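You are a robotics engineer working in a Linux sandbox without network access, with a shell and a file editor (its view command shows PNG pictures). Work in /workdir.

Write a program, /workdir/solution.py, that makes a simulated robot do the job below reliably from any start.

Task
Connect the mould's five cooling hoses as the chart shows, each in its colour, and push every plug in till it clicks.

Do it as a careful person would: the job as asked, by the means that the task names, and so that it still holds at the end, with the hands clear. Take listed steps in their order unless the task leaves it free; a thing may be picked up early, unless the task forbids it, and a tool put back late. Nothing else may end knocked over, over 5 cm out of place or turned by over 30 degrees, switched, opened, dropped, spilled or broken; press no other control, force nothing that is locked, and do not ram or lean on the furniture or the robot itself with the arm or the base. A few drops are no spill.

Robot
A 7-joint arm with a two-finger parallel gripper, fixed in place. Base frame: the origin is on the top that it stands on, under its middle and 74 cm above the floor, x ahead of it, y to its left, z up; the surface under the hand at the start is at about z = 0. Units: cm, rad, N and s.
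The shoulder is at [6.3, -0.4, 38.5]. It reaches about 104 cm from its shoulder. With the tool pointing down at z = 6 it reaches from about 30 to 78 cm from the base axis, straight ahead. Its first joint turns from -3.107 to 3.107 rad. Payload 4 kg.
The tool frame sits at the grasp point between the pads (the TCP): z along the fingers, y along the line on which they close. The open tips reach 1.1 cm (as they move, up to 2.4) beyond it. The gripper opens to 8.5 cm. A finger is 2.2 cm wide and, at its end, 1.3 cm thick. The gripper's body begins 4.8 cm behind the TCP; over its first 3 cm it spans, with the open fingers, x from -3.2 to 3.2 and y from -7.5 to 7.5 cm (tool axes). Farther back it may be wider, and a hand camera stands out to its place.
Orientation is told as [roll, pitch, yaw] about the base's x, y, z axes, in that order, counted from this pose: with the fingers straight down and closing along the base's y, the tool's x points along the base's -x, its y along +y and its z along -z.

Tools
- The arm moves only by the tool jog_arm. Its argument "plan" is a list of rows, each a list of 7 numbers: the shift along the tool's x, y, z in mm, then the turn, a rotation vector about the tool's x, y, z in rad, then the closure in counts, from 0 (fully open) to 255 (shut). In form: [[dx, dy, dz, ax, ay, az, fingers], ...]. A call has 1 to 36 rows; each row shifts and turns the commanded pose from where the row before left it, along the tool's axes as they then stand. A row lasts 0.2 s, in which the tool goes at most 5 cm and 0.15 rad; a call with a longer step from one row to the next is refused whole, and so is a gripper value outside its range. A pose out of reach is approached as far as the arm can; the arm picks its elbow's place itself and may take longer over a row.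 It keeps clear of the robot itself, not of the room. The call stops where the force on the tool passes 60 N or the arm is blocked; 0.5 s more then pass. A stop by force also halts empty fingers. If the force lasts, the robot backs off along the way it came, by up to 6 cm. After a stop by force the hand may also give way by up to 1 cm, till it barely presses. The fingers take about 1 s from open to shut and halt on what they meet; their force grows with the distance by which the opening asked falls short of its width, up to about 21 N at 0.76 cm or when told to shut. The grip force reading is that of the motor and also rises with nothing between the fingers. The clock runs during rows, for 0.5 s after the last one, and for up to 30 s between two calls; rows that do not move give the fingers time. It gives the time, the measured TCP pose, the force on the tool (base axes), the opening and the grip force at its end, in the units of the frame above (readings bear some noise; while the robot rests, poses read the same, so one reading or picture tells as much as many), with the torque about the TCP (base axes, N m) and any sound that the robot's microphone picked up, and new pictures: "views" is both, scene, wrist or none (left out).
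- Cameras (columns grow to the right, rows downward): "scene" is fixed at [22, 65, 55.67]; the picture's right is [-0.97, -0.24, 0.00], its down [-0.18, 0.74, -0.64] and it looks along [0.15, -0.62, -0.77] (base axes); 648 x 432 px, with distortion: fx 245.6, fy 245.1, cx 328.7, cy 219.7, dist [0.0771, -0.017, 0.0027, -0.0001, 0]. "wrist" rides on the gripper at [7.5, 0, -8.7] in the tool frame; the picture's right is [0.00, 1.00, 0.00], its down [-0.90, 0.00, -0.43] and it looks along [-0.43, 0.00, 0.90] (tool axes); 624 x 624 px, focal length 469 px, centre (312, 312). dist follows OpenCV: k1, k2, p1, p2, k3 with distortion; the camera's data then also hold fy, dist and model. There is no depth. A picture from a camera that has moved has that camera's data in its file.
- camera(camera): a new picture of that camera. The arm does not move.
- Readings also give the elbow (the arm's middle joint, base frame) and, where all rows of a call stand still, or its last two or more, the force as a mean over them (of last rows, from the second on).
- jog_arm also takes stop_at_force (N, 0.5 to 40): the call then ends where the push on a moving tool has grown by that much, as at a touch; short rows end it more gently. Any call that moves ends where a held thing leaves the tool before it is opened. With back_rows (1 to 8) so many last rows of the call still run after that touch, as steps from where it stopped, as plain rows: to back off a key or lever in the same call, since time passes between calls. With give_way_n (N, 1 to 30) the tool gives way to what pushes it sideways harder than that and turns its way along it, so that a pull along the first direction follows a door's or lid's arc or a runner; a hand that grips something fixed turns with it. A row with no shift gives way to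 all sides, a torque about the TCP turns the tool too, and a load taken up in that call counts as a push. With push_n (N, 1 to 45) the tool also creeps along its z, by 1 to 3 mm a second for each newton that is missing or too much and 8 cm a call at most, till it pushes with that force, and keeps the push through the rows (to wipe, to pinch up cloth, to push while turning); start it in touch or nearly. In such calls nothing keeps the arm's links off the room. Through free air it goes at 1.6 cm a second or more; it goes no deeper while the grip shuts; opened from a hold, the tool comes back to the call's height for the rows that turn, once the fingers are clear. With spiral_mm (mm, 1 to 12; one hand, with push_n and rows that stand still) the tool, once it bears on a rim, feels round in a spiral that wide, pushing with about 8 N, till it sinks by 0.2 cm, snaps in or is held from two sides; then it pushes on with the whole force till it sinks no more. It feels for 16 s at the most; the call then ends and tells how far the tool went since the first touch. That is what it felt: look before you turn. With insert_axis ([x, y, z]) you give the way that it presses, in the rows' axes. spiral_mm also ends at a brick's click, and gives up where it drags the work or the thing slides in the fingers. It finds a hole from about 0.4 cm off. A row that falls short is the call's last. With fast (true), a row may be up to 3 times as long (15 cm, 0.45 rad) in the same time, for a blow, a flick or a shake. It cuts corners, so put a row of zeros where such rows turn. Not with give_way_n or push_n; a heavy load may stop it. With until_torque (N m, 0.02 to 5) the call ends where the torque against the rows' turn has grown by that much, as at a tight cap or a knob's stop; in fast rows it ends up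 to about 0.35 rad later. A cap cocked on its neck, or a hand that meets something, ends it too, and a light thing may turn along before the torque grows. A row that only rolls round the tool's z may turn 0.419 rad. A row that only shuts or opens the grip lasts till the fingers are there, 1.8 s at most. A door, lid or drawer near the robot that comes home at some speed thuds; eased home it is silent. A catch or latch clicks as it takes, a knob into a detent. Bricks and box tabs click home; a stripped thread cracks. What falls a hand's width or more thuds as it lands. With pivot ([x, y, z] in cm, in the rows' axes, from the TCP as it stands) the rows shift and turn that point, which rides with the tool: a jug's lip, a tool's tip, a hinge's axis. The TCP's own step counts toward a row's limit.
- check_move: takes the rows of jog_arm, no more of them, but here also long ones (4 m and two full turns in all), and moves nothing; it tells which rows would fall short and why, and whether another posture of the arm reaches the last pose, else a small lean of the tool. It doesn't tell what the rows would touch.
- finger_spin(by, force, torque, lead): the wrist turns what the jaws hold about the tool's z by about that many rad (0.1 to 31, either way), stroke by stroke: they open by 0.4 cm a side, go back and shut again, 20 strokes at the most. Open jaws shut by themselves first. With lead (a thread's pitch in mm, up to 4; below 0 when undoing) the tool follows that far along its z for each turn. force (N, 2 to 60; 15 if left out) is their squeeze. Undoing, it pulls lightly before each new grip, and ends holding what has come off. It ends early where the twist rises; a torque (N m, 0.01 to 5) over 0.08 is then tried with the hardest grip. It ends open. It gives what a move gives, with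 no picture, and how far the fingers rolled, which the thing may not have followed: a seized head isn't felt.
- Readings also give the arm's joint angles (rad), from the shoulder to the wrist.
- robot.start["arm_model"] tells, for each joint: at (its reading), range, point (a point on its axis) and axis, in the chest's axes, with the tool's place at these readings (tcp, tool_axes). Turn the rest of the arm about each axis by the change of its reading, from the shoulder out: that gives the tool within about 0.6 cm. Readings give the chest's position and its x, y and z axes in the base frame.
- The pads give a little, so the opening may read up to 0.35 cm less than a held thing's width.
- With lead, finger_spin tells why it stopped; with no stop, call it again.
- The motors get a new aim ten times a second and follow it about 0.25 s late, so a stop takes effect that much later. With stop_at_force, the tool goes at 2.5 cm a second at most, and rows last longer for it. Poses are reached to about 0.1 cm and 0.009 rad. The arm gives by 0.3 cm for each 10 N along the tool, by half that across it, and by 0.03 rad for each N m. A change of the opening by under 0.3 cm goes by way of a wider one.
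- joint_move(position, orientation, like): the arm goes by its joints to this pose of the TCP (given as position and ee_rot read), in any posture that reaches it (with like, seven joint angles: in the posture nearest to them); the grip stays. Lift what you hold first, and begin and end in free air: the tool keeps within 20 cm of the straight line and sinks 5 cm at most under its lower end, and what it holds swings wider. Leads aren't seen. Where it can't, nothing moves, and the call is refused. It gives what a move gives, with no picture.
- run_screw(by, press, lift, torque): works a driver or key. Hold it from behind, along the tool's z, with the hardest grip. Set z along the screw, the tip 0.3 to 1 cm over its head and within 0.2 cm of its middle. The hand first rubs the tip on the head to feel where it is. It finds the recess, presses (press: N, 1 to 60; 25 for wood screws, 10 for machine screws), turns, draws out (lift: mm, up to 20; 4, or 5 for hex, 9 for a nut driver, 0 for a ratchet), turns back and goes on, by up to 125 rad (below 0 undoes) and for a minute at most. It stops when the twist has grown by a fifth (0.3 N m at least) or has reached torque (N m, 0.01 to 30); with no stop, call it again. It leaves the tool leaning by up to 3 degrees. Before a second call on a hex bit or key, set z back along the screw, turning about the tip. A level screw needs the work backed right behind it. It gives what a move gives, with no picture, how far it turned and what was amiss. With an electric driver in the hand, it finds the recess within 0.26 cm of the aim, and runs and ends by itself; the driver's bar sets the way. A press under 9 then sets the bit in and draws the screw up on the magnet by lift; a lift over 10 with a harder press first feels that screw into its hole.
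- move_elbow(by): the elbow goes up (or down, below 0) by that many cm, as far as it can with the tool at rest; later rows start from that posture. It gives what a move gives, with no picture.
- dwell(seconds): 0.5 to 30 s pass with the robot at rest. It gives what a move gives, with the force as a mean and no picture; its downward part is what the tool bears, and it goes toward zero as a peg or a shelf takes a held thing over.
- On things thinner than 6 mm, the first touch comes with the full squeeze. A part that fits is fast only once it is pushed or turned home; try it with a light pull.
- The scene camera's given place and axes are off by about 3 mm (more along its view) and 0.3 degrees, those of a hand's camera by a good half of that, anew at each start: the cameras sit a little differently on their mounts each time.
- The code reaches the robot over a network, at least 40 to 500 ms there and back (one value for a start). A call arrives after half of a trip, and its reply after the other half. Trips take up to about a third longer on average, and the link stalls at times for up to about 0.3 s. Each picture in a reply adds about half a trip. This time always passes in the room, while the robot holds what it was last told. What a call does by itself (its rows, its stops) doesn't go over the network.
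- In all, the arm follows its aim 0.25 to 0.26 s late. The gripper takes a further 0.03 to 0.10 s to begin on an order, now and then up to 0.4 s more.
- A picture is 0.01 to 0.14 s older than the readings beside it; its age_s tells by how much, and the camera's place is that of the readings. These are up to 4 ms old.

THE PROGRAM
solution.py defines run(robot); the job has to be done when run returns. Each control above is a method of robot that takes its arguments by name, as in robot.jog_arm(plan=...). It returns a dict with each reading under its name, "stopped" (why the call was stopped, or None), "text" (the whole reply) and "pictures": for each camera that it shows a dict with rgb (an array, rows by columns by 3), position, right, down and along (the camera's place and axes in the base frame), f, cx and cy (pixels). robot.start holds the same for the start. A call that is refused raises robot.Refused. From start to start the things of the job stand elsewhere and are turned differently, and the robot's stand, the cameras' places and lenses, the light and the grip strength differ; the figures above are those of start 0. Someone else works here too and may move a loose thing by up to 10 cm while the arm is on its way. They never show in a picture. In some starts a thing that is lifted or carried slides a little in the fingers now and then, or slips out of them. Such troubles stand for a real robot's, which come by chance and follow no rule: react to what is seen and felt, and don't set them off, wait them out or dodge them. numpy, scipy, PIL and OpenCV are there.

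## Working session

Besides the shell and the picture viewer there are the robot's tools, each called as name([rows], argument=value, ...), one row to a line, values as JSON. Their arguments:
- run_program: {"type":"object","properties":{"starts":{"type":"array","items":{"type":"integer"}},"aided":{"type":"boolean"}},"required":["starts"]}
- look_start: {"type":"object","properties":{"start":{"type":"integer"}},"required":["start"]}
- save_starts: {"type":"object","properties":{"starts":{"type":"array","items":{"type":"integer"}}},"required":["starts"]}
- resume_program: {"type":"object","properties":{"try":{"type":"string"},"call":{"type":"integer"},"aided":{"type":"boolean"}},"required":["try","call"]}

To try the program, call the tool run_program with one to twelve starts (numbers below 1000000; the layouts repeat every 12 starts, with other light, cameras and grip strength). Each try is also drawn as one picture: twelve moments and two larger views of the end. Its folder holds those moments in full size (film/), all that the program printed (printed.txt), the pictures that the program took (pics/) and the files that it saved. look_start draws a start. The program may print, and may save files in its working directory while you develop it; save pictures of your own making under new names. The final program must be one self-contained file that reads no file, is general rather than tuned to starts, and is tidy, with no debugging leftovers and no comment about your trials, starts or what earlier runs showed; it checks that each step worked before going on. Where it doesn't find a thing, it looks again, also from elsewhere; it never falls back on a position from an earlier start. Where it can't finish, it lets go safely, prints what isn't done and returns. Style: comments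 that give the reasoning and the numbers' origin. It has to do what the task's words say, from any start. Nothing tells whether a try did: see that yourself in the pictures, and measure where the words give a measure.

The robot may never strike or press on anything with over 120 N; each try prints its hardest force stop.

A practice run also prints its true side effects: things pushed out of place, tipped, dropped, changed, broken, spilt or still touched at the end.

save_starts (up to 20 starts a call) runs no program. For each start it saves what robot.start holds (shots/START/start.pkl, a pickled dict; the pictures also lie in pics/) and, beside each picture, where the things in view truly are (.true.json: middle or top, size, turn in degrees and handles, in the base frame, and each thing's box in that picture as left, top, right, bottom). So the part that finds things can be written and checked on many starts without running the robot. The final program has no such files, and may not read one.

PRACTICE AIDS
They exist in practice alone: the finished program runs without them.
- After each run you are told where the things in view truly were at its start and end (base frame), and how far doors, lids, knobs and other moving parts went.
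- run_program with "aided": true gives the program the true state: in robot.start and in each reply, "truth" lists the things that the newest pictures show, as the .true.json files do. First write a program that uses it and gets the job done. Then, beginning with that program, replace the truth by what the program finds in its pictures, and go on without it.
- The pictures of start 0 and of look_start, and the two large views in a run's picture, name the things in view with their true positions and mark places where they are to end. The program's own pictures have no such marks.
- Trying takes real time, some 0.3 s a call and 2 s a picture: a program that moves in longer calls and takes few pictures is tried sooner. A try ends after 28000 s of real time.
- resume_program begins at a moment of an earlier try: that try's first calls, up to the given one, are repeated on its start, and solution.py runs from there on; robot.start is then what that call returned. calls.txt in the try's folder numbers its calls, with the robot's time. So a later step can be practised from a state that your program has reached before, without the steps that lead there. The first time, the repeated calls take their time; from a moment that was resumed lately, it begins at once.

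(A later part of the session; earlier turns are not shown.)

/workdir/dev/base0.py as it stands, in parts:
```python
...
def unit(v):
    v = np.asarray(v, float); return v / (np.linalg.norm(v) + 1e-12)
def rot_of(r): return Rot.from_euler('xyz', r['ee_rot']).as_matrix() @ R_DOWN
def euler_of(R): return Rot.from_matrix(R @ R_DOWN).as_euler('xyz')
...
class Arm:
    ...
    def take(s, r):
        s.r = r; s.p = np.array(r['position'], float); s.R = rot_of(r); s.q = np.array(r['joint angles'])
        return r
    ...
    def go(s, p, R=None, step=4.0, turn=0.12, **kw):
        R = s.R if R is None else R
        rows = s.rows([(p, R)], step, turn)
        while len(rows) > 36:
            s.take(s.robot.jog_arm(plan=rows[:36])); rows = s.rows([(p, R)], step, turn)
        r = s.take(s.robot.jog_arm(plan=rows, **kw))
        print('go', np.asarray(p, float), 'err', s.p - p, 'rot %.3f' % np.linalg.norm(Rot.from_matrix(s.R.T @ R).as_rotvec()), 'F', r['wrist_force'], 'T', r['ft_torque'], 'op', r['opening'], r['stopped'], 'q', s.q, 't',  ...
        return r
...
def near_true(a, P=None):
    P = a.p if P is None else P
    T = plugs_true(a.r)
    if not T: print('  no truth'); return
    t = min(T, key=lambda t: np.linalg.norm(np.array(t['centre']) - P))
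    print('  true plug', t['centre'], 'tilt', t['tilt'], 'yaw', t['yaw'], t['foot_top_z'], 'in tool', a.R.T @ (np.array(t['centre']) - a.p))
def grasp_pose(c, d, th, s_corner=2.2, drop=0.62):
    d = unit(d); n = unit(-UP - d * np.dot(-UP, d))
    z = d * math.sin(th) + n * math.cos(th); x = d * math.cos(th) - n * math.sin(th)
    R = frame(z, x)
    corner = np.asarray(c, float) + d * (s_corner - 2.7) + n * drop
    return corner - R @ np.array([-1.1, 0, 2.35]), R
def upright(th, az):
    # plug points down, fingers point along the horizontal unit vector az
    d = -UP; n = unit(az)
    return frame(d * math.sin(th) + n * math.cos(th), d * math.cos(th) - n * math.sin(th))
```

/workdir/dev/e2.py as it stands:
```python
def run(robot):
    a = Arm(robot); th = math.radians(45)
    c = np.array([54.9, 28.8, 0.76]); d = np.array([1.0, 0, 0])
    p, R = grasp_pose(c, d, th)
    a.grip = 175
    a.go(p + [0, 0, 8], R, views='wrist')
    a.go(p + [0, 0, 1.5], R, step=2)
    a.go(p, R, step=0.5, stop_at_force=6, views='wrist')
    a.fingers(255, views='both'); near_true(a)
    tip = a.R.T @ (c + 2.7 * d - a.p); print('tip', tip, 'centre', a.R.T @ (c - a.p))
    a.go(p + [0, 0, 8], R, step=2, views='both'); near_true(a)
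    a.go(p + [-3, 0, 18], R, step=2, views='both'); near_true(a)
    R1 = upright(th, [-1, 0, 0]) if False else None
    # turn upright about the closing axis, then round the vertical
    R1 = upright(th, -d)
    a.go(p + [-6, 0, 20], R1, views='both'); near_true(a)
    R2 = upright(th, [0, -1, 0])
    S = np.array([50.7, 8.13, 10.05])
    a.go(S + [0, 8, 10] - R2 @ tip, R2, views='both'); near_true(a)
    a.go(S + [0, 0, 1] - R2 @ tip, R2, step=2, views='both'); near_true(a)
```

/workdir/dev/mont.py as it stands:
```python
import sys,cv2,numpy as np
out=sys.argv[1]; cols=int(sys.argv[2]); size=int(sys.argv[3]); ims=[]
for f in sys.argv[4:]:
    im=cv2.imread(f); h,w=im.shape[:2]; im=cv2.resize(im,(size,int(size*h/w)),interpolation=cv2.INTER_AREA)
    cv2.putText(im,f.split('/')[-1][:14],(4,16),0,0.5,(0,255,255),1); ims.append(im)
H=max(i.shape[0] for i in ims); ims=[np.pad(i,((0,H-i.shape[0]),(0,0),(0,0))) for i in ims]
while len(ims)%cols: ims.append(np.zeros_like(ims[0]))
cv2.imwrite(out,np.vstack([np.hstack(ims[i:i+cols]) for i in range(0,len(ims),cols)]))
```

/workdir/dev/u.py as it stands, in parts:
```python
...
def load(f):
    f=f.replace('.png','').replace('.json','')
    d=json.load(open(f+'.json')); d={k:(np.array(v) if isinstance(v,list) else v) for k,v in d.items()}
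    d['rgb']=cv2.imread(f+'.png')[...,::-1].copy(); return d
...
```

```bash
cd /workdir/dev; cat > kin.py <<'EOF'
def spin(axis, angle):
    x, y, z = axis; c, s = math.cos(angle), math.sin(angle); t = 1 - c
    return np.array([[c + t*x*x, t*x*y - s*z, t*x*z + s*y], [t*x*y + s*z, c + t*y*y, t*y*z - s*x], [t*x*z - s*y, t*y*z + s*x, c + t*z*z]])
def turn_between(R0, R1):
    return cv2.Rodrigues(R1 @ R0.T)[0].ravel()
class Kin:
    def __init__(s, start):
        m = start['arm_model']; C = np.array(start['chest axes']).T; o = np.array(start['chest position'])
        s.at = np.array(m['at']); s.lo, s.hi = np.array(m['range']).T
        s.pt = np.array(m['point']) @ C.T + o; s.ax = np.array([unit(a) for a in np.array(m['axis']) @ C.T])
        s.p0 = C @ np.array(m['tcp']) + o; s.R0 = C @ np.array(m['tool_axes']).T
    def fk(s, q):
        R = np.eye(3); t = np.zeros(3); P = np.empty((7, 3)); A = np.empty((7, 3))
        for i in range(7):
            P[i] = R @ s.pt[i] + t; A[i] = R @ s.ax[i]
            R = R @ spin(s.ax[i], q[i] - s.at[i]); t = P[i] - R @ s.pt[i]
        return R @ s.p0 + t, R @ s.R0, P, A
    def ik(s, p, R, q, iters=40, pull=0.0):
        q = np.array(q, float)
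        for it in range(iters):
            p1, R1, P, A = s.fk(q)
            e = np.r_[(p - p1) / 30, turn_between(R1, R)]; n = np.linalg.norm(e)
            if n < 2e-3 and (not pull or it > 10): break
            J = np.vstack([np.cross(A, p1 - P).T / 30, A.T])
            Ji = J.T @ np.linalg.inv(J @ J.T + 2e-3 * np.eye(6))
            dq = Ji @ (e * min(1, 0.5 / (n + 1e-9)))
            if pull and it <= 10:
                g = np.zeros(7); g[2] = -q[2]; dq += pull * (g - Ji @ (J @ g))
            q = np.clip(q + dq, s.lo + 0.03, s.hi - 0.03)
        return q, n
    def postures(s, p, R):
        w = p - 31 * R[:, 2]; az = math.atan2(w[1], w[0] - 6); out = []
        for q5, q6 in ((0, 1.0), (1.8, 1.0), (-1.8, 1.0), (0, -1.0), (1.5, -1), (-1.5, -1)):
            q = np.array([az, 0.6, 0, 1.5, q5, q6, 0])
            R1 = s.fk(q)[1]; x = R1.T @ R[:, 0]; q[6] = np.clip(-math.atan2(x[1], x[0]), -2.8, 2.8)
            q, n = s.ik(p, R, q, 60, 0.3)
            if n < 5e-3 and not any(np.abs(q - o).max() < 0.3 for o in out): out.append(q)
        return out
def travel(a, p, R, pick=None, **kw):
    k = a.kin; Q = k.postures(p, R)
    print('postures', [q.round(2).tolist() for q in Q])
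    q1 = min(Q, key=lambda q: np.abs(q - a.q).sum() + 5 * np.maximum(0, 0.5 - np.minimum(q - k.lo, k.hi - q)).sum()) if pick is None else Q[pick]
    poses = [(a.p + (p - a.p) * t, k.fk(a.q + (q1 - a.q) * t)[1]) for t in np.linspace(0, 1, 9)[1:-1]] + [(p, R)]
    rows = a.rows(poses)
    while rows:
        a.take(a.robot.jog_arm(plan=rows[:36])); rows = rows[36:]
    return a.go(p, R, **kw)
EOF
python3 - <<'EOF'
exec(open('base0.py').read()); exec(open('kin.py').read())
s=pickle.load(open('../shots/0/start.pkl','rb')); k=Kin(s)
for r in pickle.load(open('../runs/003_start0/log.pkl','rb'))[:7]:
    p,R,P,A=k.fk(np.array(r['joint angles'])); print(p-r['position'],turn_between(R,rot_of(r)),P[3]-r['elbow'])
print(k.pt,k.p0)
p,R=grasp_pose([54.9,28.8,.76],[1,0,0],math.radians(45)); t=time.time(); print(k.postures(p,R),time.time()-t)
for az in ([0,-1,0],[0,1,0],[1,0,0],[-1,0,0]):
    print(az,np.array(k.postures(np.array([50,8,14.]),upright(math.radians(45),az))))
EOF
sed -i 's/a = Arm(robot); th/a = Arm(robot); a.kin = Kin(robot.start); th/; s/a.go(p + \[0, 0, 8\], R, views=.wrist.)/travel(a, p + [0, 0, 18], R); a.go(p + [0, 0, 8], R, views="wrist")/' e2.py; cat base0.py kin.py e2.py > ../solution.py
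```

```text
[ 0.02 -0.01  0.  ] [0. 0. 0.] [-0.03 -0.12  0.23]
[-0.03 -0.01  0.02] [0. 0. 0.] [ 0.24 -0.15 -0.14]
[-0.03  0.06 -0.1 ] [-0. -0. -0.] [0.16 0.06 0.12]
[-0.01  0.02 -0.02] [-0. -0. -0.] [0.1  0.16 0.02]
[-0.07  0.04 -0.02] [ 0. -0. -0.] [-0.21  0.14 -0.27]
[ 0.01  0.07 -0.02] [-0.  0.  0.] [ 0.11  0.08 -0.01]
[ 0.04 -0.06 -0.05] [0. 0. 0.] [ 0.05 -0.08 -0.37]
[[ 5.98  0.01 25.62]
 [ 6.28 -0.44 38.45]
 [12.03  2.58 58.47]
 [16.99  6.59 78.53]
 [28.09 19.09 66.06]
 [33.94 25.22 59.71]
 [33.93 25.23 42.96]] [33.93 25.23 28.76]
[array([ 1.33,  1.29,  0.68,  2.01, -0.19, -0.41, -1.03]), array([ 0.74,  1.15, -0.13,  1.99,  2.27,  0.87, -3.02]), array([ 1.42,  1.36,  0.82,  2.01, -3.02,  0.4 ,  1.72]), array([ 0.96,  1.15,  0.16,  2.  , -0.79, -0.67, -0.14]), array([ 1.19,  1.21,  0.47,  2.  , -0.54, -0.49, -0.57])] 0.03363490104675293
[0, -1, 0] [[ 0.65  0.99  0.09  1.54  0.61  1.18  0.59]
 [ 0.57  0.99 -0.04  1.54 -2.44 -1.23 -2.63]]
[0, 1, 0] [[-0.42  0.92 -0.17  1.8  -0.82  0.89 -0.59]
 [-0.79  1.1  -0.78  1.79  3.02 -0.66  1.94]
 [-0.28  0.9   0.04  1.81  2.17 -1.01  2.66]]
[1, 0, 0] []
[-1, 0, 0] [[ 0.12  1.23 -0.    0.89 -0.08  1.8  -0.1 ]
 [ 0.29  1.26  0.47  0.91  2.72 -1.85 -3.02]]
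```

run_program(starts=[0], aided=true)

```text
start 0: the program ran to its end; ended at 23 s after 11 calls; force stops 0; side effects: hs blue hose2 a is still touched; picture: runs/005_start0/film.png
truly, at the start (base frame, cm): blue hose middle [38.4, 35.4, 0.8]; hose plug middle [61.6, 36.7, 0.8], turned 137.0 degrees; hose plug middle [16.4, 28.3, 1.5], turned -86.0 degrees; red hose middle [34.2, 33.9, 0.5]; hose plug middle [61.7, 32.8, 0.8], turned 160.0 degrees; hose plug middle [6.9, 36.7, 0.8], turned 174.0 degrees; blue hose middle [31.4, 28.6, 0.5]; hose plug middle [54.9, 28.8, 0.8], turned 7.0 degrees; hose plug middle [7.9, 28.9, 0.8], turned -7.0 degrees; black hose middle [36.4, 19.0, 0.5]; hose plug middle [51.9, 18.6, 0.8], turned 5.0 degrees; hose plug middle [20.9, 20.1, 0.8], turned -5.0 degrees; red hose middle [40.8, 21.1, 0.5]; hose plug middle [68.2, 17.8, 0.8], turned 143.0 degrees; hose plug middle [13.5, 24.3, 0.8], turned 180.0 degrees
truly, at the end (base frame, cm): blue hose middle [38.5, 35.1, 0.8]; hose plug middle [61.9, 37.5, 0.8], turned -89.0 degrees; hose plug middle [15.3, 31.1, 0.8], turned 106.0 degrees; red hose middle [34.2, 33.9, 0.5]; hose plug middle [61.7, 32.8, 0.8], turned 68.0 degrees; hose plug middle [6.9, 36.7, 0.8], turned 172.0 degrees; blue hose middle [31.1, 27.0, 18.4]; hose plug middle [45.9, 27.0, 20.8], turned -171.0 degrees; hose plug middle [15.7, 28.2, 2.0], turned 176.0 degrees; black hose middle [36.4, 19.0, 0.5]; hose plug middle [51.9, 18.6, 0.8], turned 5.0 degrees; hose plug middle [20.9, 20.1, 0.8], turned -5.0 degrees; red hose middle [40.8, 21.1, 0.5]; hose plug middle [68.2, 17.8, 0.8], turned 143.0 degrees; hose plug middle [13.5, 24.3, 0.8], turned 180.0 degrees; hose chart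 middle [62.0, -6.5, 13.3], turned 178.0 degrees
postures [[1.46, 0.86, 0.92, 2.09, 0.43, -0.11, -1.37], [0.82, 0.67, -0.03, 2.06, 1.85, 0.6, -2.57], [1.43, 0.84, 0.88, 2.09, -3.02, 0.11, 2.09], [1.09, 0.69, 0.35, 2.08, -1.22, -0.38, 0.42], [1.43, 0.84, 0.88, 2.09, 0.1, -0.11, -1.03], [0.82, 0.67, -0.02, 2.07, -1.28, -0.6, 0.57]]
go [53.52 28.8  20.58] err [0.02 0.   0.05] rot 0.002 F [0.4, -0.6, 1.0] T [-0.02, 0.04, -0.01] op 2.64 None q [ 0.23  0.94 -0.94  2.04 -1.22 -1.23  0.81] t 7.9 
go [53.52 28.8  10.58] err [-0.11  0.15 -0.09] rot 0.006 F [0.6, -1.0, -0.3] T [0.01, 0.0, -0.03] op 2.64 None q [ 0.3   1.17 -0.81  2.04 -0.99 -1.3   0.64] t 9.1 
go [53.52 28.8   4.08] err [ 0.09 -0.09  0.03] rot 0.005 F [0.4, 0.3, 0.1] T [-0.02, 0.01, 0.03] op 2.64 None q [ 0.31  1.32 -0.74  1.99 -0.86 -1.32  0.56] t 10.6 
go [53.52 28.8   2.58] err [-0.06 -0.07  0.1 ] rot 0.005 F [0.3, -0.2, -0.2] T [-0.02, -0.02, 0.02] op 2.64 None q [ 0.33  1.35 -0.73  1.98 -0.84 -1.33  0.54] t 12.1 
fingers 255 1.5 21.0 [0.4, -0.5, 1.1] None
  true plug [55.0, 28.7, 0.8] tilt 90 yaw 71.0 [0.0, 1.5] in tool [-0.17  0.03  2.43]
tip [ 1.64 -0.08  4.29] centre [-0.27 -0.07  2.38]
go [53.52 28.8  10.58] err [-0.02  0.01  0.  ] rot 0.003 F [-0.1, -0.4, -0.4] T [0.0, -0.01, 0.02] op 1.5 None q [ 0.29  1.17 -0.82  2.04 -0.99 -1.3   0.64] t 14.9 
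  true plug [55.0, 28.8, 8.7] tilt 90 yaw 88.0 [7.9, 9.5] in tool [-0.27  0.01  2.39]
go [50.52 28.8  20.58] err [ 0.02 -0.11  0.17] rot 0.003 F [0.8, 0.2, -0.6] T [0.02, 0.0, 0.01] op 1.5 None q [ 0.26  0.93 -0.97  2.11 -1.24 -1.28  0.75] t 16.9 
  true plug [52.1, 28.7, 18.9] tilt 90 yaw 85.0 [18.1, 19.7] in tool [-0.2  -0.01  2.41]
go [47.52 28.8  22.58] err [ 0.    0.05 -0.12] rot 0.002 F [0.0, 0.3, -1.1] T [0.0, -0.01, 0.02] op 1.5 None q [ 0.19  1.41 -1.22  0.61 -2.53 -2.05  2.25] t 20.4 
  true plug [45.7, 28.8, 20.9] tilt 1 yaw 180.0 [18.2, 23.6] in tool [-0.18  0.05  2.39]
go [50.78 18.   24.24] err [-3.04  9.95 -1.59] rot 1.459 F [-0.3, -0.4, -1.1] T [-0.04, -0.02, 0.02] op 1.5 None q [ 0.34  1.28 -0.47  0.56 -3.05 -2.05  2.61] t 22.2 
  true plug [45.9, 27.8, 21.1] tilt 1 yaw -174.0 [18.3, 23.8] in tool [-0.22 -0.06  2.4 ]
go [50.78 10.   15.24] err [-3.05 17.28  7.1 ] rot 1.405 F [-0.6, -0.4, -0.8] T [-0.02, 0.0, -0.04] op 1.5 None q [ 0.36  1.27 -0.42  0.57 -3.05 -2.06  2.68] t 23.2 
  true plug [45.9, 27.0, 20.8] tilt 1 yaw -171.0 [18.0, 23.5] in tool [-0.24 -0.03  2.4 ]
```

```bash
cd /workdir; ls runs/005_start0/pics/*.png | tr '\n' ' '; python3 dev/mont.py v/m.png 3 624 $(ls runs/005_start0/pics/*wrist.png | tail -8 | head -6)
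```

```text
runs/005_start0/pics/000_scene.png runs/005_start0/pics/000_wrist.png runs/005_start0/pics/004_wrist.png runs/005_start0/pics/006_wrist.png runs/005_start0/pics/007_scene.png runs/005_start0/pics/007_wrist.png runs/005_start0/pics/008_scene.png runs/005_start0/pics/008_wrist.png runs/005_start0/pics/009_scene.png runs/005_start0/pics/009_wrist.png runs/005_start0/pics/010_scene.png runs/005_start0/pics/010_wrist.png runs/005_start0/pics/011_scene.png runs/005_start0/pics/011_wrist.png runs/005_start0/pics/012_scene.png runs/005_start0/pics/012_wrist.png 
```

View /workdir/v/m.png

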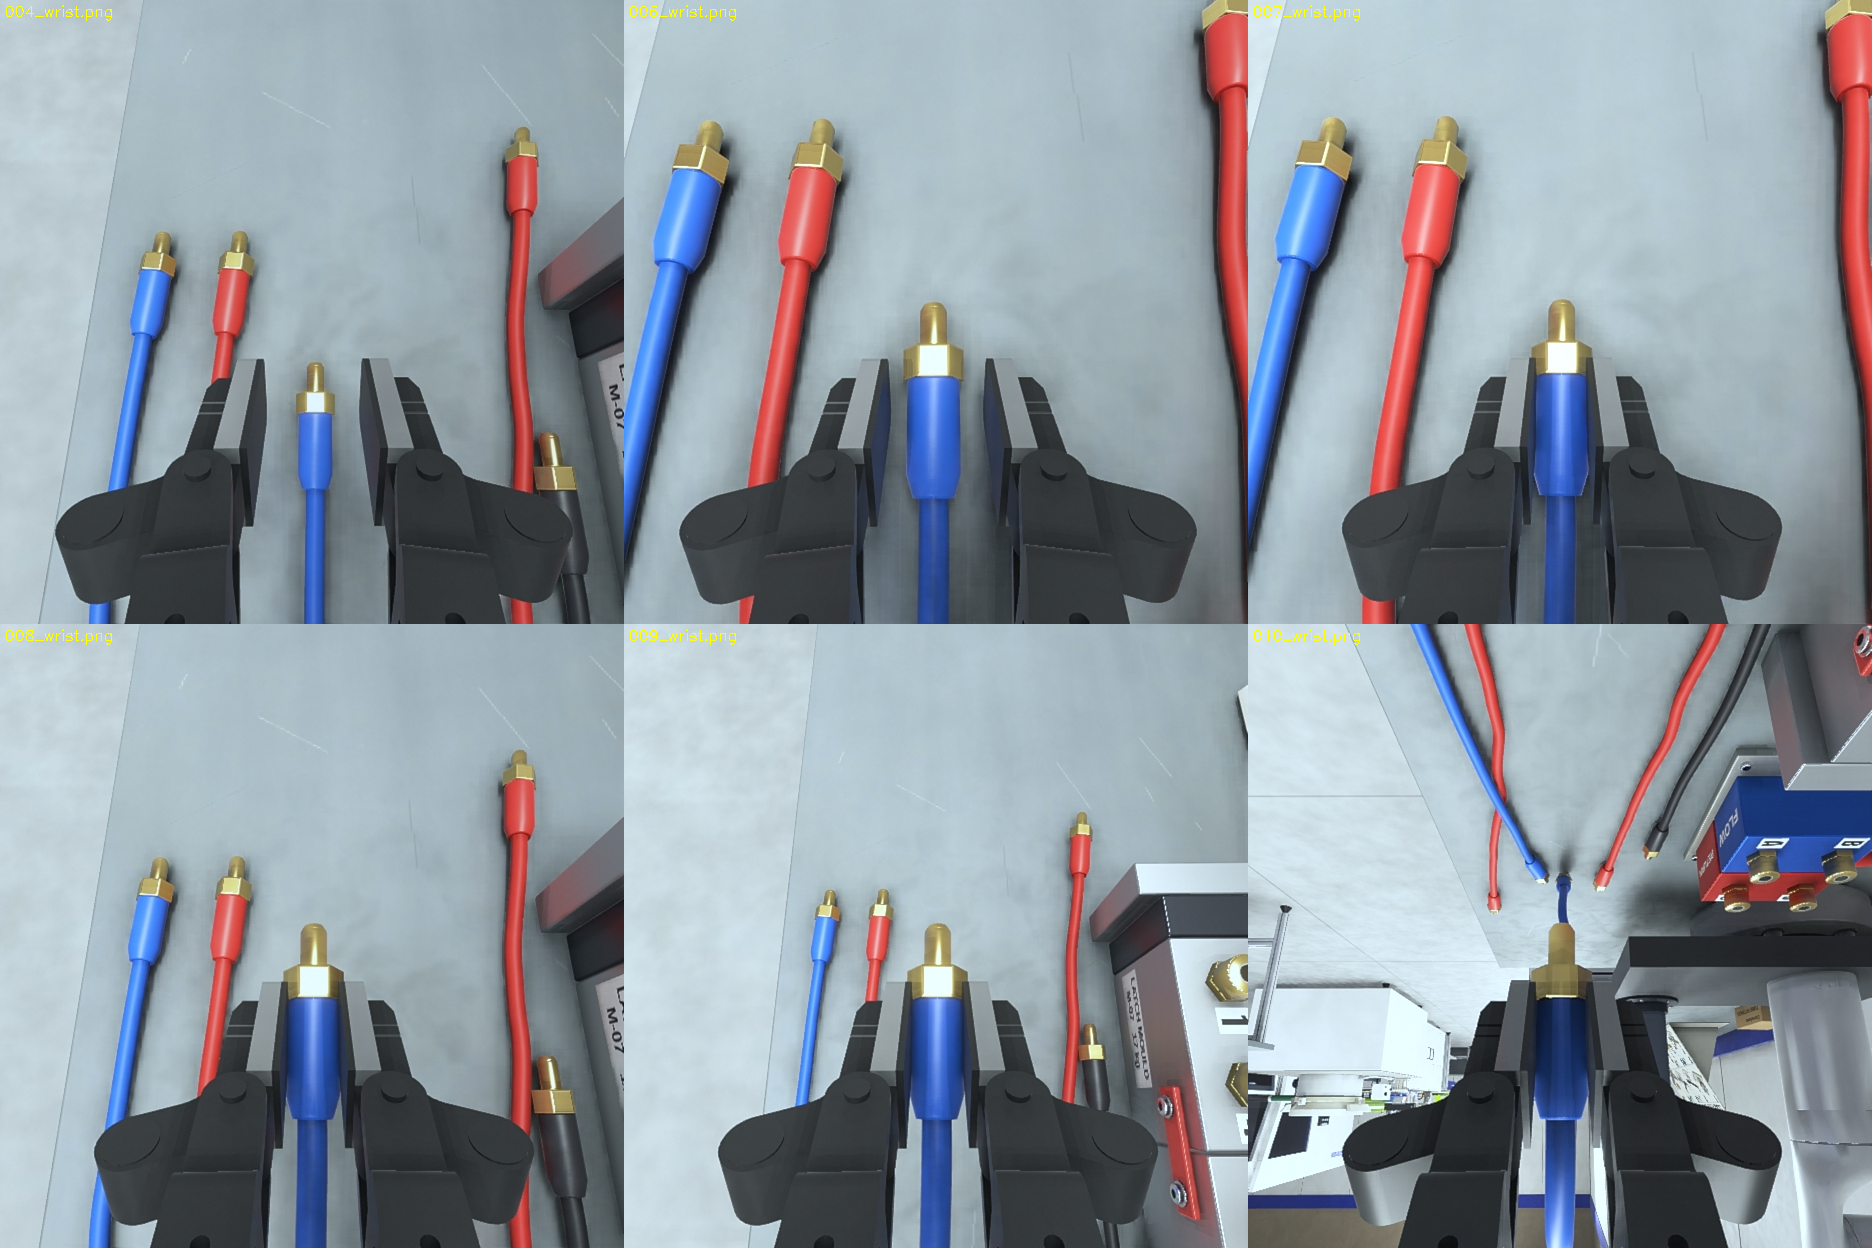

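View /workdir/runs/005_start0/film.png

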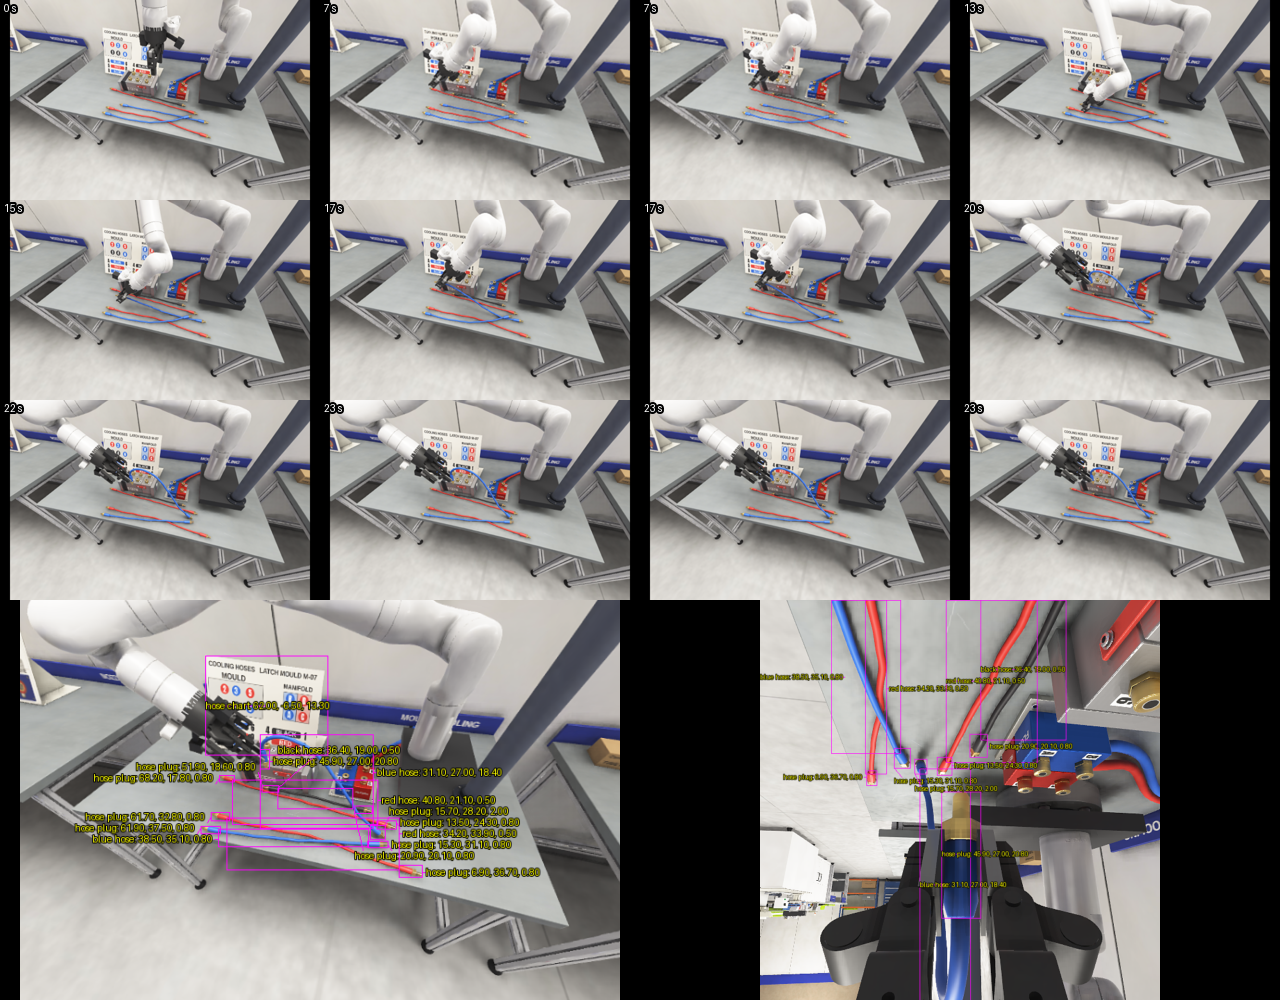

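```bash
cd /workdir/dev; cat ../runs/005_start0/calls.txt | head -12; cat >> kin.py <<'EOF'
def jmove(a, p, R, q):
    r = a.take(a.robot.joint_move(position=[float(v) for v in p], orientation=[float(v) for v in euler_of(R)], like=[float(v) for v in q]))
    print('jm', p, 'err', a.p - p, 'rot %.3f' % np.linalg.norm(turn_between(a.R, R)), 'like', q, 'got', a.q, r['stopped'], r['time'])
    return r
def short(r): return ' | '.join(l for l in r['text'].split('\n') if not l.startswith(('chest', 'elbow', 'joint')))
EOF
cat > e3.py <<'EOF'
def run(robot):
    robot.start['pictures']
    s0 = pickle.load(open('/workdir/shots/0/start.pkl', 'rb')) if False else None
    a = Arm(robot); print(robot.start.keys()); a.kin = k = Kin(robot.start); th = math.radians(45); a.grip = 255
    tip = np.array([1.70, 0, 4.31])
    R2 = upright(th, [0, -1, 0])
    S = np.array([50.7, 8.13, 10.05])
    p = S + [0, 12, 12] - R2 @ tip
    Q = k.postures(p, R2); print(Q)
    q = min(Q, key=lambda q: np.abs(q - a.q).sum())
    print(short(jmove(a, p, R2, q)))
    a.go(S + [0, 0, 4] - R2 @ tip, R2, step=2, views='both'); near_true(a)
    a.go(S + [0, 0, 0.5] - R2 @ tip, R2, step=1, views='both'); near_true(a)
    for i in range(9):
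        r = a.take(robot.jog_arm(plan=a.rows([(S + [0, 0, 0.1 - 0.3 * i] - R2 @ tip, R2)]) + [[0, 0, 0, 0, 0, 0, 255]] * 3, views='wrist'))
        print(i, 'tip', a.p + a.R @ tip - S, short(r)); near_true(a)
        if r['wrist_force'][2] > 30: break
EOF
cat base0.py kin.py e3.py > ../solution.py
```

```text
1 7.1 s jog_arm
2 7.9 s jog_arm
3 9.1 s jog_arm
4 10.6 s jog_arm
5 12.1 s jog_arm
6 13.3 s jog_arm
7 14.9 s jog_arm
8 16.9 s jog_arm
9 20.4 s jog_arm
10 22.2 s jog_arm
11 23.2 s jog_arm
```

resume_program(try="runs/005_start0", call=8, aided=true)

```text
start 0: the program crashed; ended at 17 s after 1 calls; force stops 0; side effects: hs blue hose2 a is still touched; picture: runs/006_start0/film.png
truly, at the start (base frame, cm): blue hose middle [38.4, 35.4, 0.8]; hose plug middle [61.6, 36.7, 0.8], turned 137.0 degrees; hose plug middle [16.4, 28.3, 1.5], turned -86.0 degrees; red hose middle [34.2, 33.9, 0.5]; hose plug middle [61.7, 32.8, 0.8], turned 160.0 degrees; hose plug middle [6.9, 36.7, 0.8], turned 174.0 degrees; blue hose middle [31.4, 28.6, 0.5]; hose plug middle [54.9, 28.8, 0.8], turned 7.0 degrees; hose plug middle [7.9, 28.9, 0.8], turned -7.0 degrees; black hose middle [36.4, 19.0, 0.5]; hose plug middle [51.9, 18.6, 0.8], turned 5.0 degrees; hose plug middle [20.9, 20.1, 0.8], turned -5.0 degrees; red hose middle [40.8, 21.1, 0.5]; hose plug middle [68.2, 17.8, 0.8], turned 143.0 degrees; hose plug middle [13.5, 24.3, 0.8], turned 180.0 degrees
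truly, at the end (base frame, cm): blue hose middle [38.4, 35.0, 0.8]; hose plug middle [61.6, 36.7, 0.8], turned 77.0 degrees; hose plug middle [16.6, 27.5, 1.1], turned -86.0 degrees; red hose middle [34.2, 33.9, 0.5]; hose plug middle [61.7, 32.8, 0.8], turned 153.0 degrees; hose plug middle [6.9, 36.7, 0.8], turned 171.0 degrees; blue hose middle [31.8, 28.8, 8.3]; hose plug middle [52.0, 28.8, 18.8], turned 8.0 degrees; hose plug middle [10.6, 28.7, 0.8], turned 43.0 degrees; black hose middle [36.4, 19.0, 0.5]; hose plug middle [51.9, 18.6, 0.8], turned 5.0 degrees; hose plug middle [20.9, 20.1, 0.8], turned -5.0 degrees; red hose middle [40.8, 21.1, 0.5]; hose plug middle [68.2, 17.8, 0.8], turned 143.0 degrees; hose plug middle [13.5, 24.3, 0.8], turned 180.0 degrees; hose chart middle [62.0, -6.5, 13.3], turned 178.0 degrees
dict_keys(['stopped', 'text', 'time', 'position', 'ee_rot', 'wrist_force', 'ft_torque', 'opening', 'grip_force', 'joint angles', 'elbow', "joints allow a turn about the tool's z of", 'chest position', 'chest axes', 'truth', 'pictures', 'arm_model'])
[array([0.79, 0.96, 0.04, 1.08, 0.51, 1.68, 0.72]), array([ 0.77,  0.97, -0.02,  1.07, -2.6 , -1.7 , -2.45])]
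Traceback (most recent call last):
  File "solution.py", line 135, in run
    print(short(jmove(a, p, R2, q)))
                ~~~~~^^^^^^^^^^^^^
  File "solution.py", line 121, in jmove
    r = a.take(a.robot.joint_move(position=[float(v) for v in p], orientation=[float(v) for v in euler_of(R)], like=[float(v) for v in q]))
               ~~~~~~~~~~~~~~~~~~^^^^^^^^^^^^^^^^^^^^^^^^^^^^^^^^^^^^^^^^^^^^^^^^^^^^^^^^^^^^^^^^^^^^^^^^^^^^^^^^^^^^^^^^^^^^^^^^^^^^^^^^^
Refused: it found no way there; nothing moved
```

```bash
cd /workdir/dev; python3 - <<'EOF'
import re
s=open('e3.py').read()
s=s.replace("    print(short(jmove(a, p, R2, q)))\n","""    q0 = a.q.copy(); p0 = a.p.copy()
    for t in (0.25, 0.5, 0.75, 1.0):
        qi = q0 + (q - q0) * t; pi, Ri = k.fk(qi)[:2]; print('joint path tcp', pi)
        pi = p0 + (p - p0) * t
        qi, n = k.ik(pi, Ri, qi)
        print(n, short(jmove(a, pi, Ri, qi)))
""")
open('e3.py','w').write(s)
EOF
cat base0.py kin.py e3.py > ../solution.py
```

```text
(no output)
```

resume_program(try="runs/005_start0", call=8, aided=true)

```text
start 0: the program ran to its end; ended at 46 s after 14 calls; force stops 0; side effects: hs blue hose2 a is still touched; picture: runs/007_start0/film.png
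truly, at the start (base frame, cm): blue hose middle [38.4, 35.4, 0.8]; hose plug middle [61.6, 36.7, 0.8], turned 137.0 degrees; hose plug middle [16.4, 28.3, 1.5], turned -86.0 degrees; red hose middle [34.2, 33.9, 0.5]; hose plug middle [61.7, 32.8, 0.8], turned 160.0 degrees; hose plug middle [6.9, 36.7, 0.8], turned 174.0 degrees; blue hose middle [31.4, 28.6, 0.5]; hose plug middle [54.9, 28.8, 0.8], turned 7.0 degrees; hose plug middle [7.9, 28.9, 0.8], turned -7.0 degrees; black hose middle [36.4, 19.0, 0.5]; hose plug middle [51.9, 18.6, 0.8], turned 5.0 degrees; hose plug middle [20.9, 20.1, 0.8], turned -5.0 degrees; red hose middle [40.8, 21.1, 0.5]; hose plug middle [68.2, 17.8, 0.8], turned 143.0 degrees; hose plug middle [13.5, 24.3, 0.8], turned 180.0 degrees
truly, at the end (base frame, cm): blue hose middle [42.6, 32.0, 1.3]; hose plug middle [65.0, 38.1, 0.8], turned 4.0 degrees; hose plug middle [21.4, 22.2, 1.5], turned -144.0 degrees; red hose middle [34.2, 33.9, 0.5]; hose plug middle [61.7, 32.8, 0.8], turned 159.0 degrees; hose plug middle [6.9, 36.7, 0.8], turned 174.0 degrees; blue hose middle [37.0, 12.4, 11.5]; hose plug middle [50.6, 8.2, 11.6], turned -90.0 degrees; hose plug middle [23.4, 25.3, 0.9], turned 134.0 degrees; black hose middle [36.4, 19.0, 0.5]; hose plug middle [51.9, 18.6, 0.8], turned 5.0 degrees; hose plug middle [20.9, 20.1, 0.8], turned 42.0 degrees; red hose middle [40.8, 21.0, 0.5]; hose plug middle [68.2, 17.8, 0.8], turned 32.0 degrees; hose plug middle [13.5, 24.1, 0.8], turned -24.0 degrees; hose chart middle [62.0, -6.5, 13.3], turned 178.0 degrees
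 | mean force: [-0.4, 0.33, -0.04] | ft_torque: [-0.01, 0.01, -0.02] | opening: 1.48 | grip_force: 20.9
  true plug [50.7, 8.2, 13.0] tilt 1 yaw -90.0 [10.3, 15.7] in tool [-0.28  0.04  2.28]
1 tip [-0.16  0.03 -0.16] time: 36.7 | position: [50.56, 10.01, 14.14] | ee_rot: [-0.01, -0.786, -1.56] | wrist_force: [-4.9, 0.9, 2.6] | mean force: [-4.12, 0.62, 2.62] | ft_torque: [-0.02, 0.17, -0.09] | opening: 1.48 | grip_force: 20.9
  true plug [50.5, 8.1, 12.7] tilt 1 yaw -90.0 [10.0, 15.4] in tool [-0.33 -0.06  2.37]
2 tip [-0.1   0.03 -0.27] time: 38.2 | position: [50.61, 10.0, 14.03] | ee_rot: [-0.002, -0.785, -1.573] | wrist_force: [-7.0, -0.4, 5.4] | mean force: [-6.11, 0.64, 5.19] | ft_torque: [-0.07, 0.23, -0.12] | opening: 1.48 | grip_force: 20.9
  true plug [50.6, 8.1, 12.6] tilt 2 yaw -90.0 [9.8, 15.3] in tool [-0.33 -0.    2.35]
3 tip [-0.09  0.01 -0.7 ] time: 39.7 | position: [50.62, 10.0, 13.59] | ee_rot: [0.0, -0.789, -1.574] | wrist_force: [-8.0, 1.9, 9.6] | mean force: [-7.16, 0.64, 9.1] | ft_torque: [-0.15, 0.29, -0.13] | opening: 1.48 | grip_force: 21.0
  true plug [50.6, 8.1, 12.2] tilt 2 yaw -90.0 [9.4, 14.9] in tool [-0.35 -0.01  2.33]
4 tip [-0.03 -0.01 -0.8 ] time: 41.2 | position: [50.7, 9.98, 13.49] | ee_rot: [-0.007, -0.789, -1.569] | wrist_force: [-10.4, 1.7, 14.8] | mean force: [-10.5, 1.88, 14.93] | ft_torque: [-0.2, 0.29, -0.18] | opening: 1.54 | grip_force: 21.6
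  true plug [50.7, 8.1, 12.1] tilt 4 yaw -90.0 [9.3, 14.8] in tool [-0.34  0.01  2.31]
5 tip [-0.07  0.07 -1.35] time: 42.7 | position: [50.65, 10.07, 12.94] | ee_rot: [-0.004, -0.791, -1.571] | wrist_force: [-12.4, 1.0, 16.7] | mean force: [-12.37, 1.35, 17.1] | ft_torque: [-0.3, 0.3, -0.23] | opening: 1.54 | grip_force: 20.9 | heard: snap
  true plug [50.6, 8.2, 11.6] tilt 3 yaw -90.0 [8.9, 14.4] in tool [-0.36 -0.04  2.27]
6 tip [-0.08  0.09 -1.44] time: 44.2 | position: [50.6, 10.06, 12.86] | ee_rot: [0.002, -0.785, -1.567] | wrist_force: [-15.2, 3.4, 21.2] | mean force: [-14.98, 3.12, 21.7] | ft_torque: [-0.33, 0.39, -0.3] | opening: 1.54 | grip_force: 20.6
  true plug [50.6, 8.2, 11.6] tilt 2 yaw -90.0 [8.9, 14.4] in tool [-0.43 -0.01  2.21]
7 tip [-0.12  0.09 -1.59] time: 45.7 | position: [50.61, 10.08, 12.7] | ee_rot: [-0.007, -0.789, -1.571] | wrist_force: [-20.2, 5.1, 32.8] | mean force: [-19.82, 5.11, 31.54] | ft_torque: [-0.49, 0.43, -0.39] | opening: 1.54 | grip_force: 20.7
  true plug [50.6, 8.2, 11.6] tilt 2 yaw -90.0 [8.9, 14.3] in tool [-0.54  0.01  2.11]
```

```bash
cd /workdir; head -22 runs/007_start0/printed.txt | cut -c1-260; python3 dev/mont.py v/m.png 3 624 $(ls runs/007_start0/pics/*wrist.png | sed -n '2p;3p;5p;7p;9p') $(ls runs/007_start0/pics/*scene.png | tail -1)
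```

```text
dict_keys(['stopped', 'text', 'time', 'position', 'ee_rot', 'wrist_force', 'ft_torque', 'opening', 'grip_force', 'joint angles', 'elbow', "joints allow a turn about the tool's z of", 'chest position', 'chest axes', 'truth', 'pictures', 'arm_model'])
[array([0.79, 0.96, 0.04, 1.08, 0.51, 1.68, 0.72]), array([ 0.77,  0.97, -0.02,  1.07, -2.6 , -1.7 , -2.45])]
joint path tcp [49.77 50.44 19.06]
jm [50.57 27.06 22.1 ] err [-0.01 -0.05 -0.01] rot 0.002 like [-0.3   0.8  -0.89  2.26 -0.32 -0.43  0.6 ] got [-0.3   0.81 -0.9   2.26 -0.34 -0.43  0.62] None 21.1
0.0017115806637475342 time: 21.1 | position: [50.56, 27.01, 22.09] | ee_rot: [-0.382, 0.723, -2.829] | wrist_force: [-0.1, 1.1, -0.7] | ft_torque: [0.02, -0.01, 0.02] | opening: 1.48 | grip_force: 20.2
joint path tcp [42.78 55.54 15.49]
jm [50.62 25.37 23.5 ] err [ 0.02 -0.03  0.  ] rot 0.006 like [-0.33  0.77 -0.75  1.82 -0.23  0.53  1.07] got [-0.34  0.77 -0.77  1.82 -0.2   0.53  1.05] None 24.7
0.00011568227394459384 time: 24.7 | position: [50.63, 25.34, 23.5] | ee_rot: [-0.29, 0.574, -2.124] | wrist_force: [0.5, 0.7, 0.0] | ft_torque: [0.01, -0.02, -0.02] | opening: 1.48 | grip_force: 21.1
joint path tcp [43.29 41.17 12.23]
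jm [50.66 23.67 24.9 ] err [0.   0.03 0.04] rot 0.002 like [ 0.3   0.7  -0.24  1.4   0.08  1.16  1.03] got [ 0.29  0.7  -0.26  1.4   0.09  1.17  1.02] None 27.3
0.0004108687037593026 time: 27.3 | position: [50.66, 23.7, 24.94] | ee_rot: [-0.133, 0.021, -1.587] | wrist_force: [0.0, 0.8, -0.4] | ft_torque: [0.0, -0.02, 0.0] | opening: 1.48 | grip_force: 20.4
joint path tcp [50.7  21.98 26.3 ]
jm [50.7  21.98 26.3 ] err [-0.02  0.02  0.03] rot 0.003 like [0.79 0.96 0.04 1.08 0.51 1.68 0.72] got [0.79 0.96 0.03 1.07 0.52 1.69 0.71] None 29.8
1.886155656587487e-05 time: 29.8 | position: [50.68, 22.0, 26.33] | ee_rot: [-0.002, -0.788, -1.569] | wrist_force: [-0.1, 0.0, -1.3] | ft_torque: [0.0, -0.07, 0.0] | opening: 1.48 | grip_force: 20.3
go [50.7   9.98 18.3 ] err [ 0.   -0.08 -0.09] rot 0.004 F [-0.4, -0.4, -0.3] T [0.03, -0.05, 0.05] op 1.48 None q [0.65 0.94 0.06 1.47 0.6  1.3  0.63] t 32.1 
  true plug [50.7, 8.0, 16.7] tilt 1 yaw -90.0 [14.0, 19.5] in tool [-0.27  0.01  2.41]
go [50.7   9.98 14.8 ] err [0.02 0.08 0.01] rot 0.006 F [0.7, 0.7, -1.2] T [0.04, -0.01, -0.01] op 1.48 None q [0.65 0.99 0.06 1.48 0.61 1.24 0.59] t 33.7 
  true plug [50.7, 8.2, 13.3] tilt 1 yaw -90.0 [10.6, 16.1] in tool [-0.25 -0.03  2.38]
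0 tip [-0.04  0.04  0.12] time: 35.2 | position: [50.66, 10.01, 14.42] | ee_rot: [-0.001, -0.785, -1.571] | wrist_force: [-0.6, 0.0, -0.7] | mean force: [-0.4, 0.33, -0.04] | ft_torque: [-0.01, 0.01, -0.02] | opening: 1.48 | grip_force: 20.9
  true plug [50.7, 8.2, 13.0] tilt 1 yaw -90.0 [10.3, 15.7] in tool [-0.28  0.04  2.28]
1 tip [-0.16  0.03 -0.16] time: 36.7 | position: [50.56, 10.01, 14.14] | ee_rot: [-0.01, -0.786, -1.56] | wrist_force: [-4.9, 0.9, 2.6] | mean force: [-4.12, 0.62, 2.62] | ft_torque: [-0.02, 0.17, -0.09] | opening: 1.48 | grip_force: 20.9
  true plug [50.5, 8.1, 12.7] tilt 1 yaw -90.0 [10.0, 15.4] in tool [-0.33 -0.06  2.37]
```

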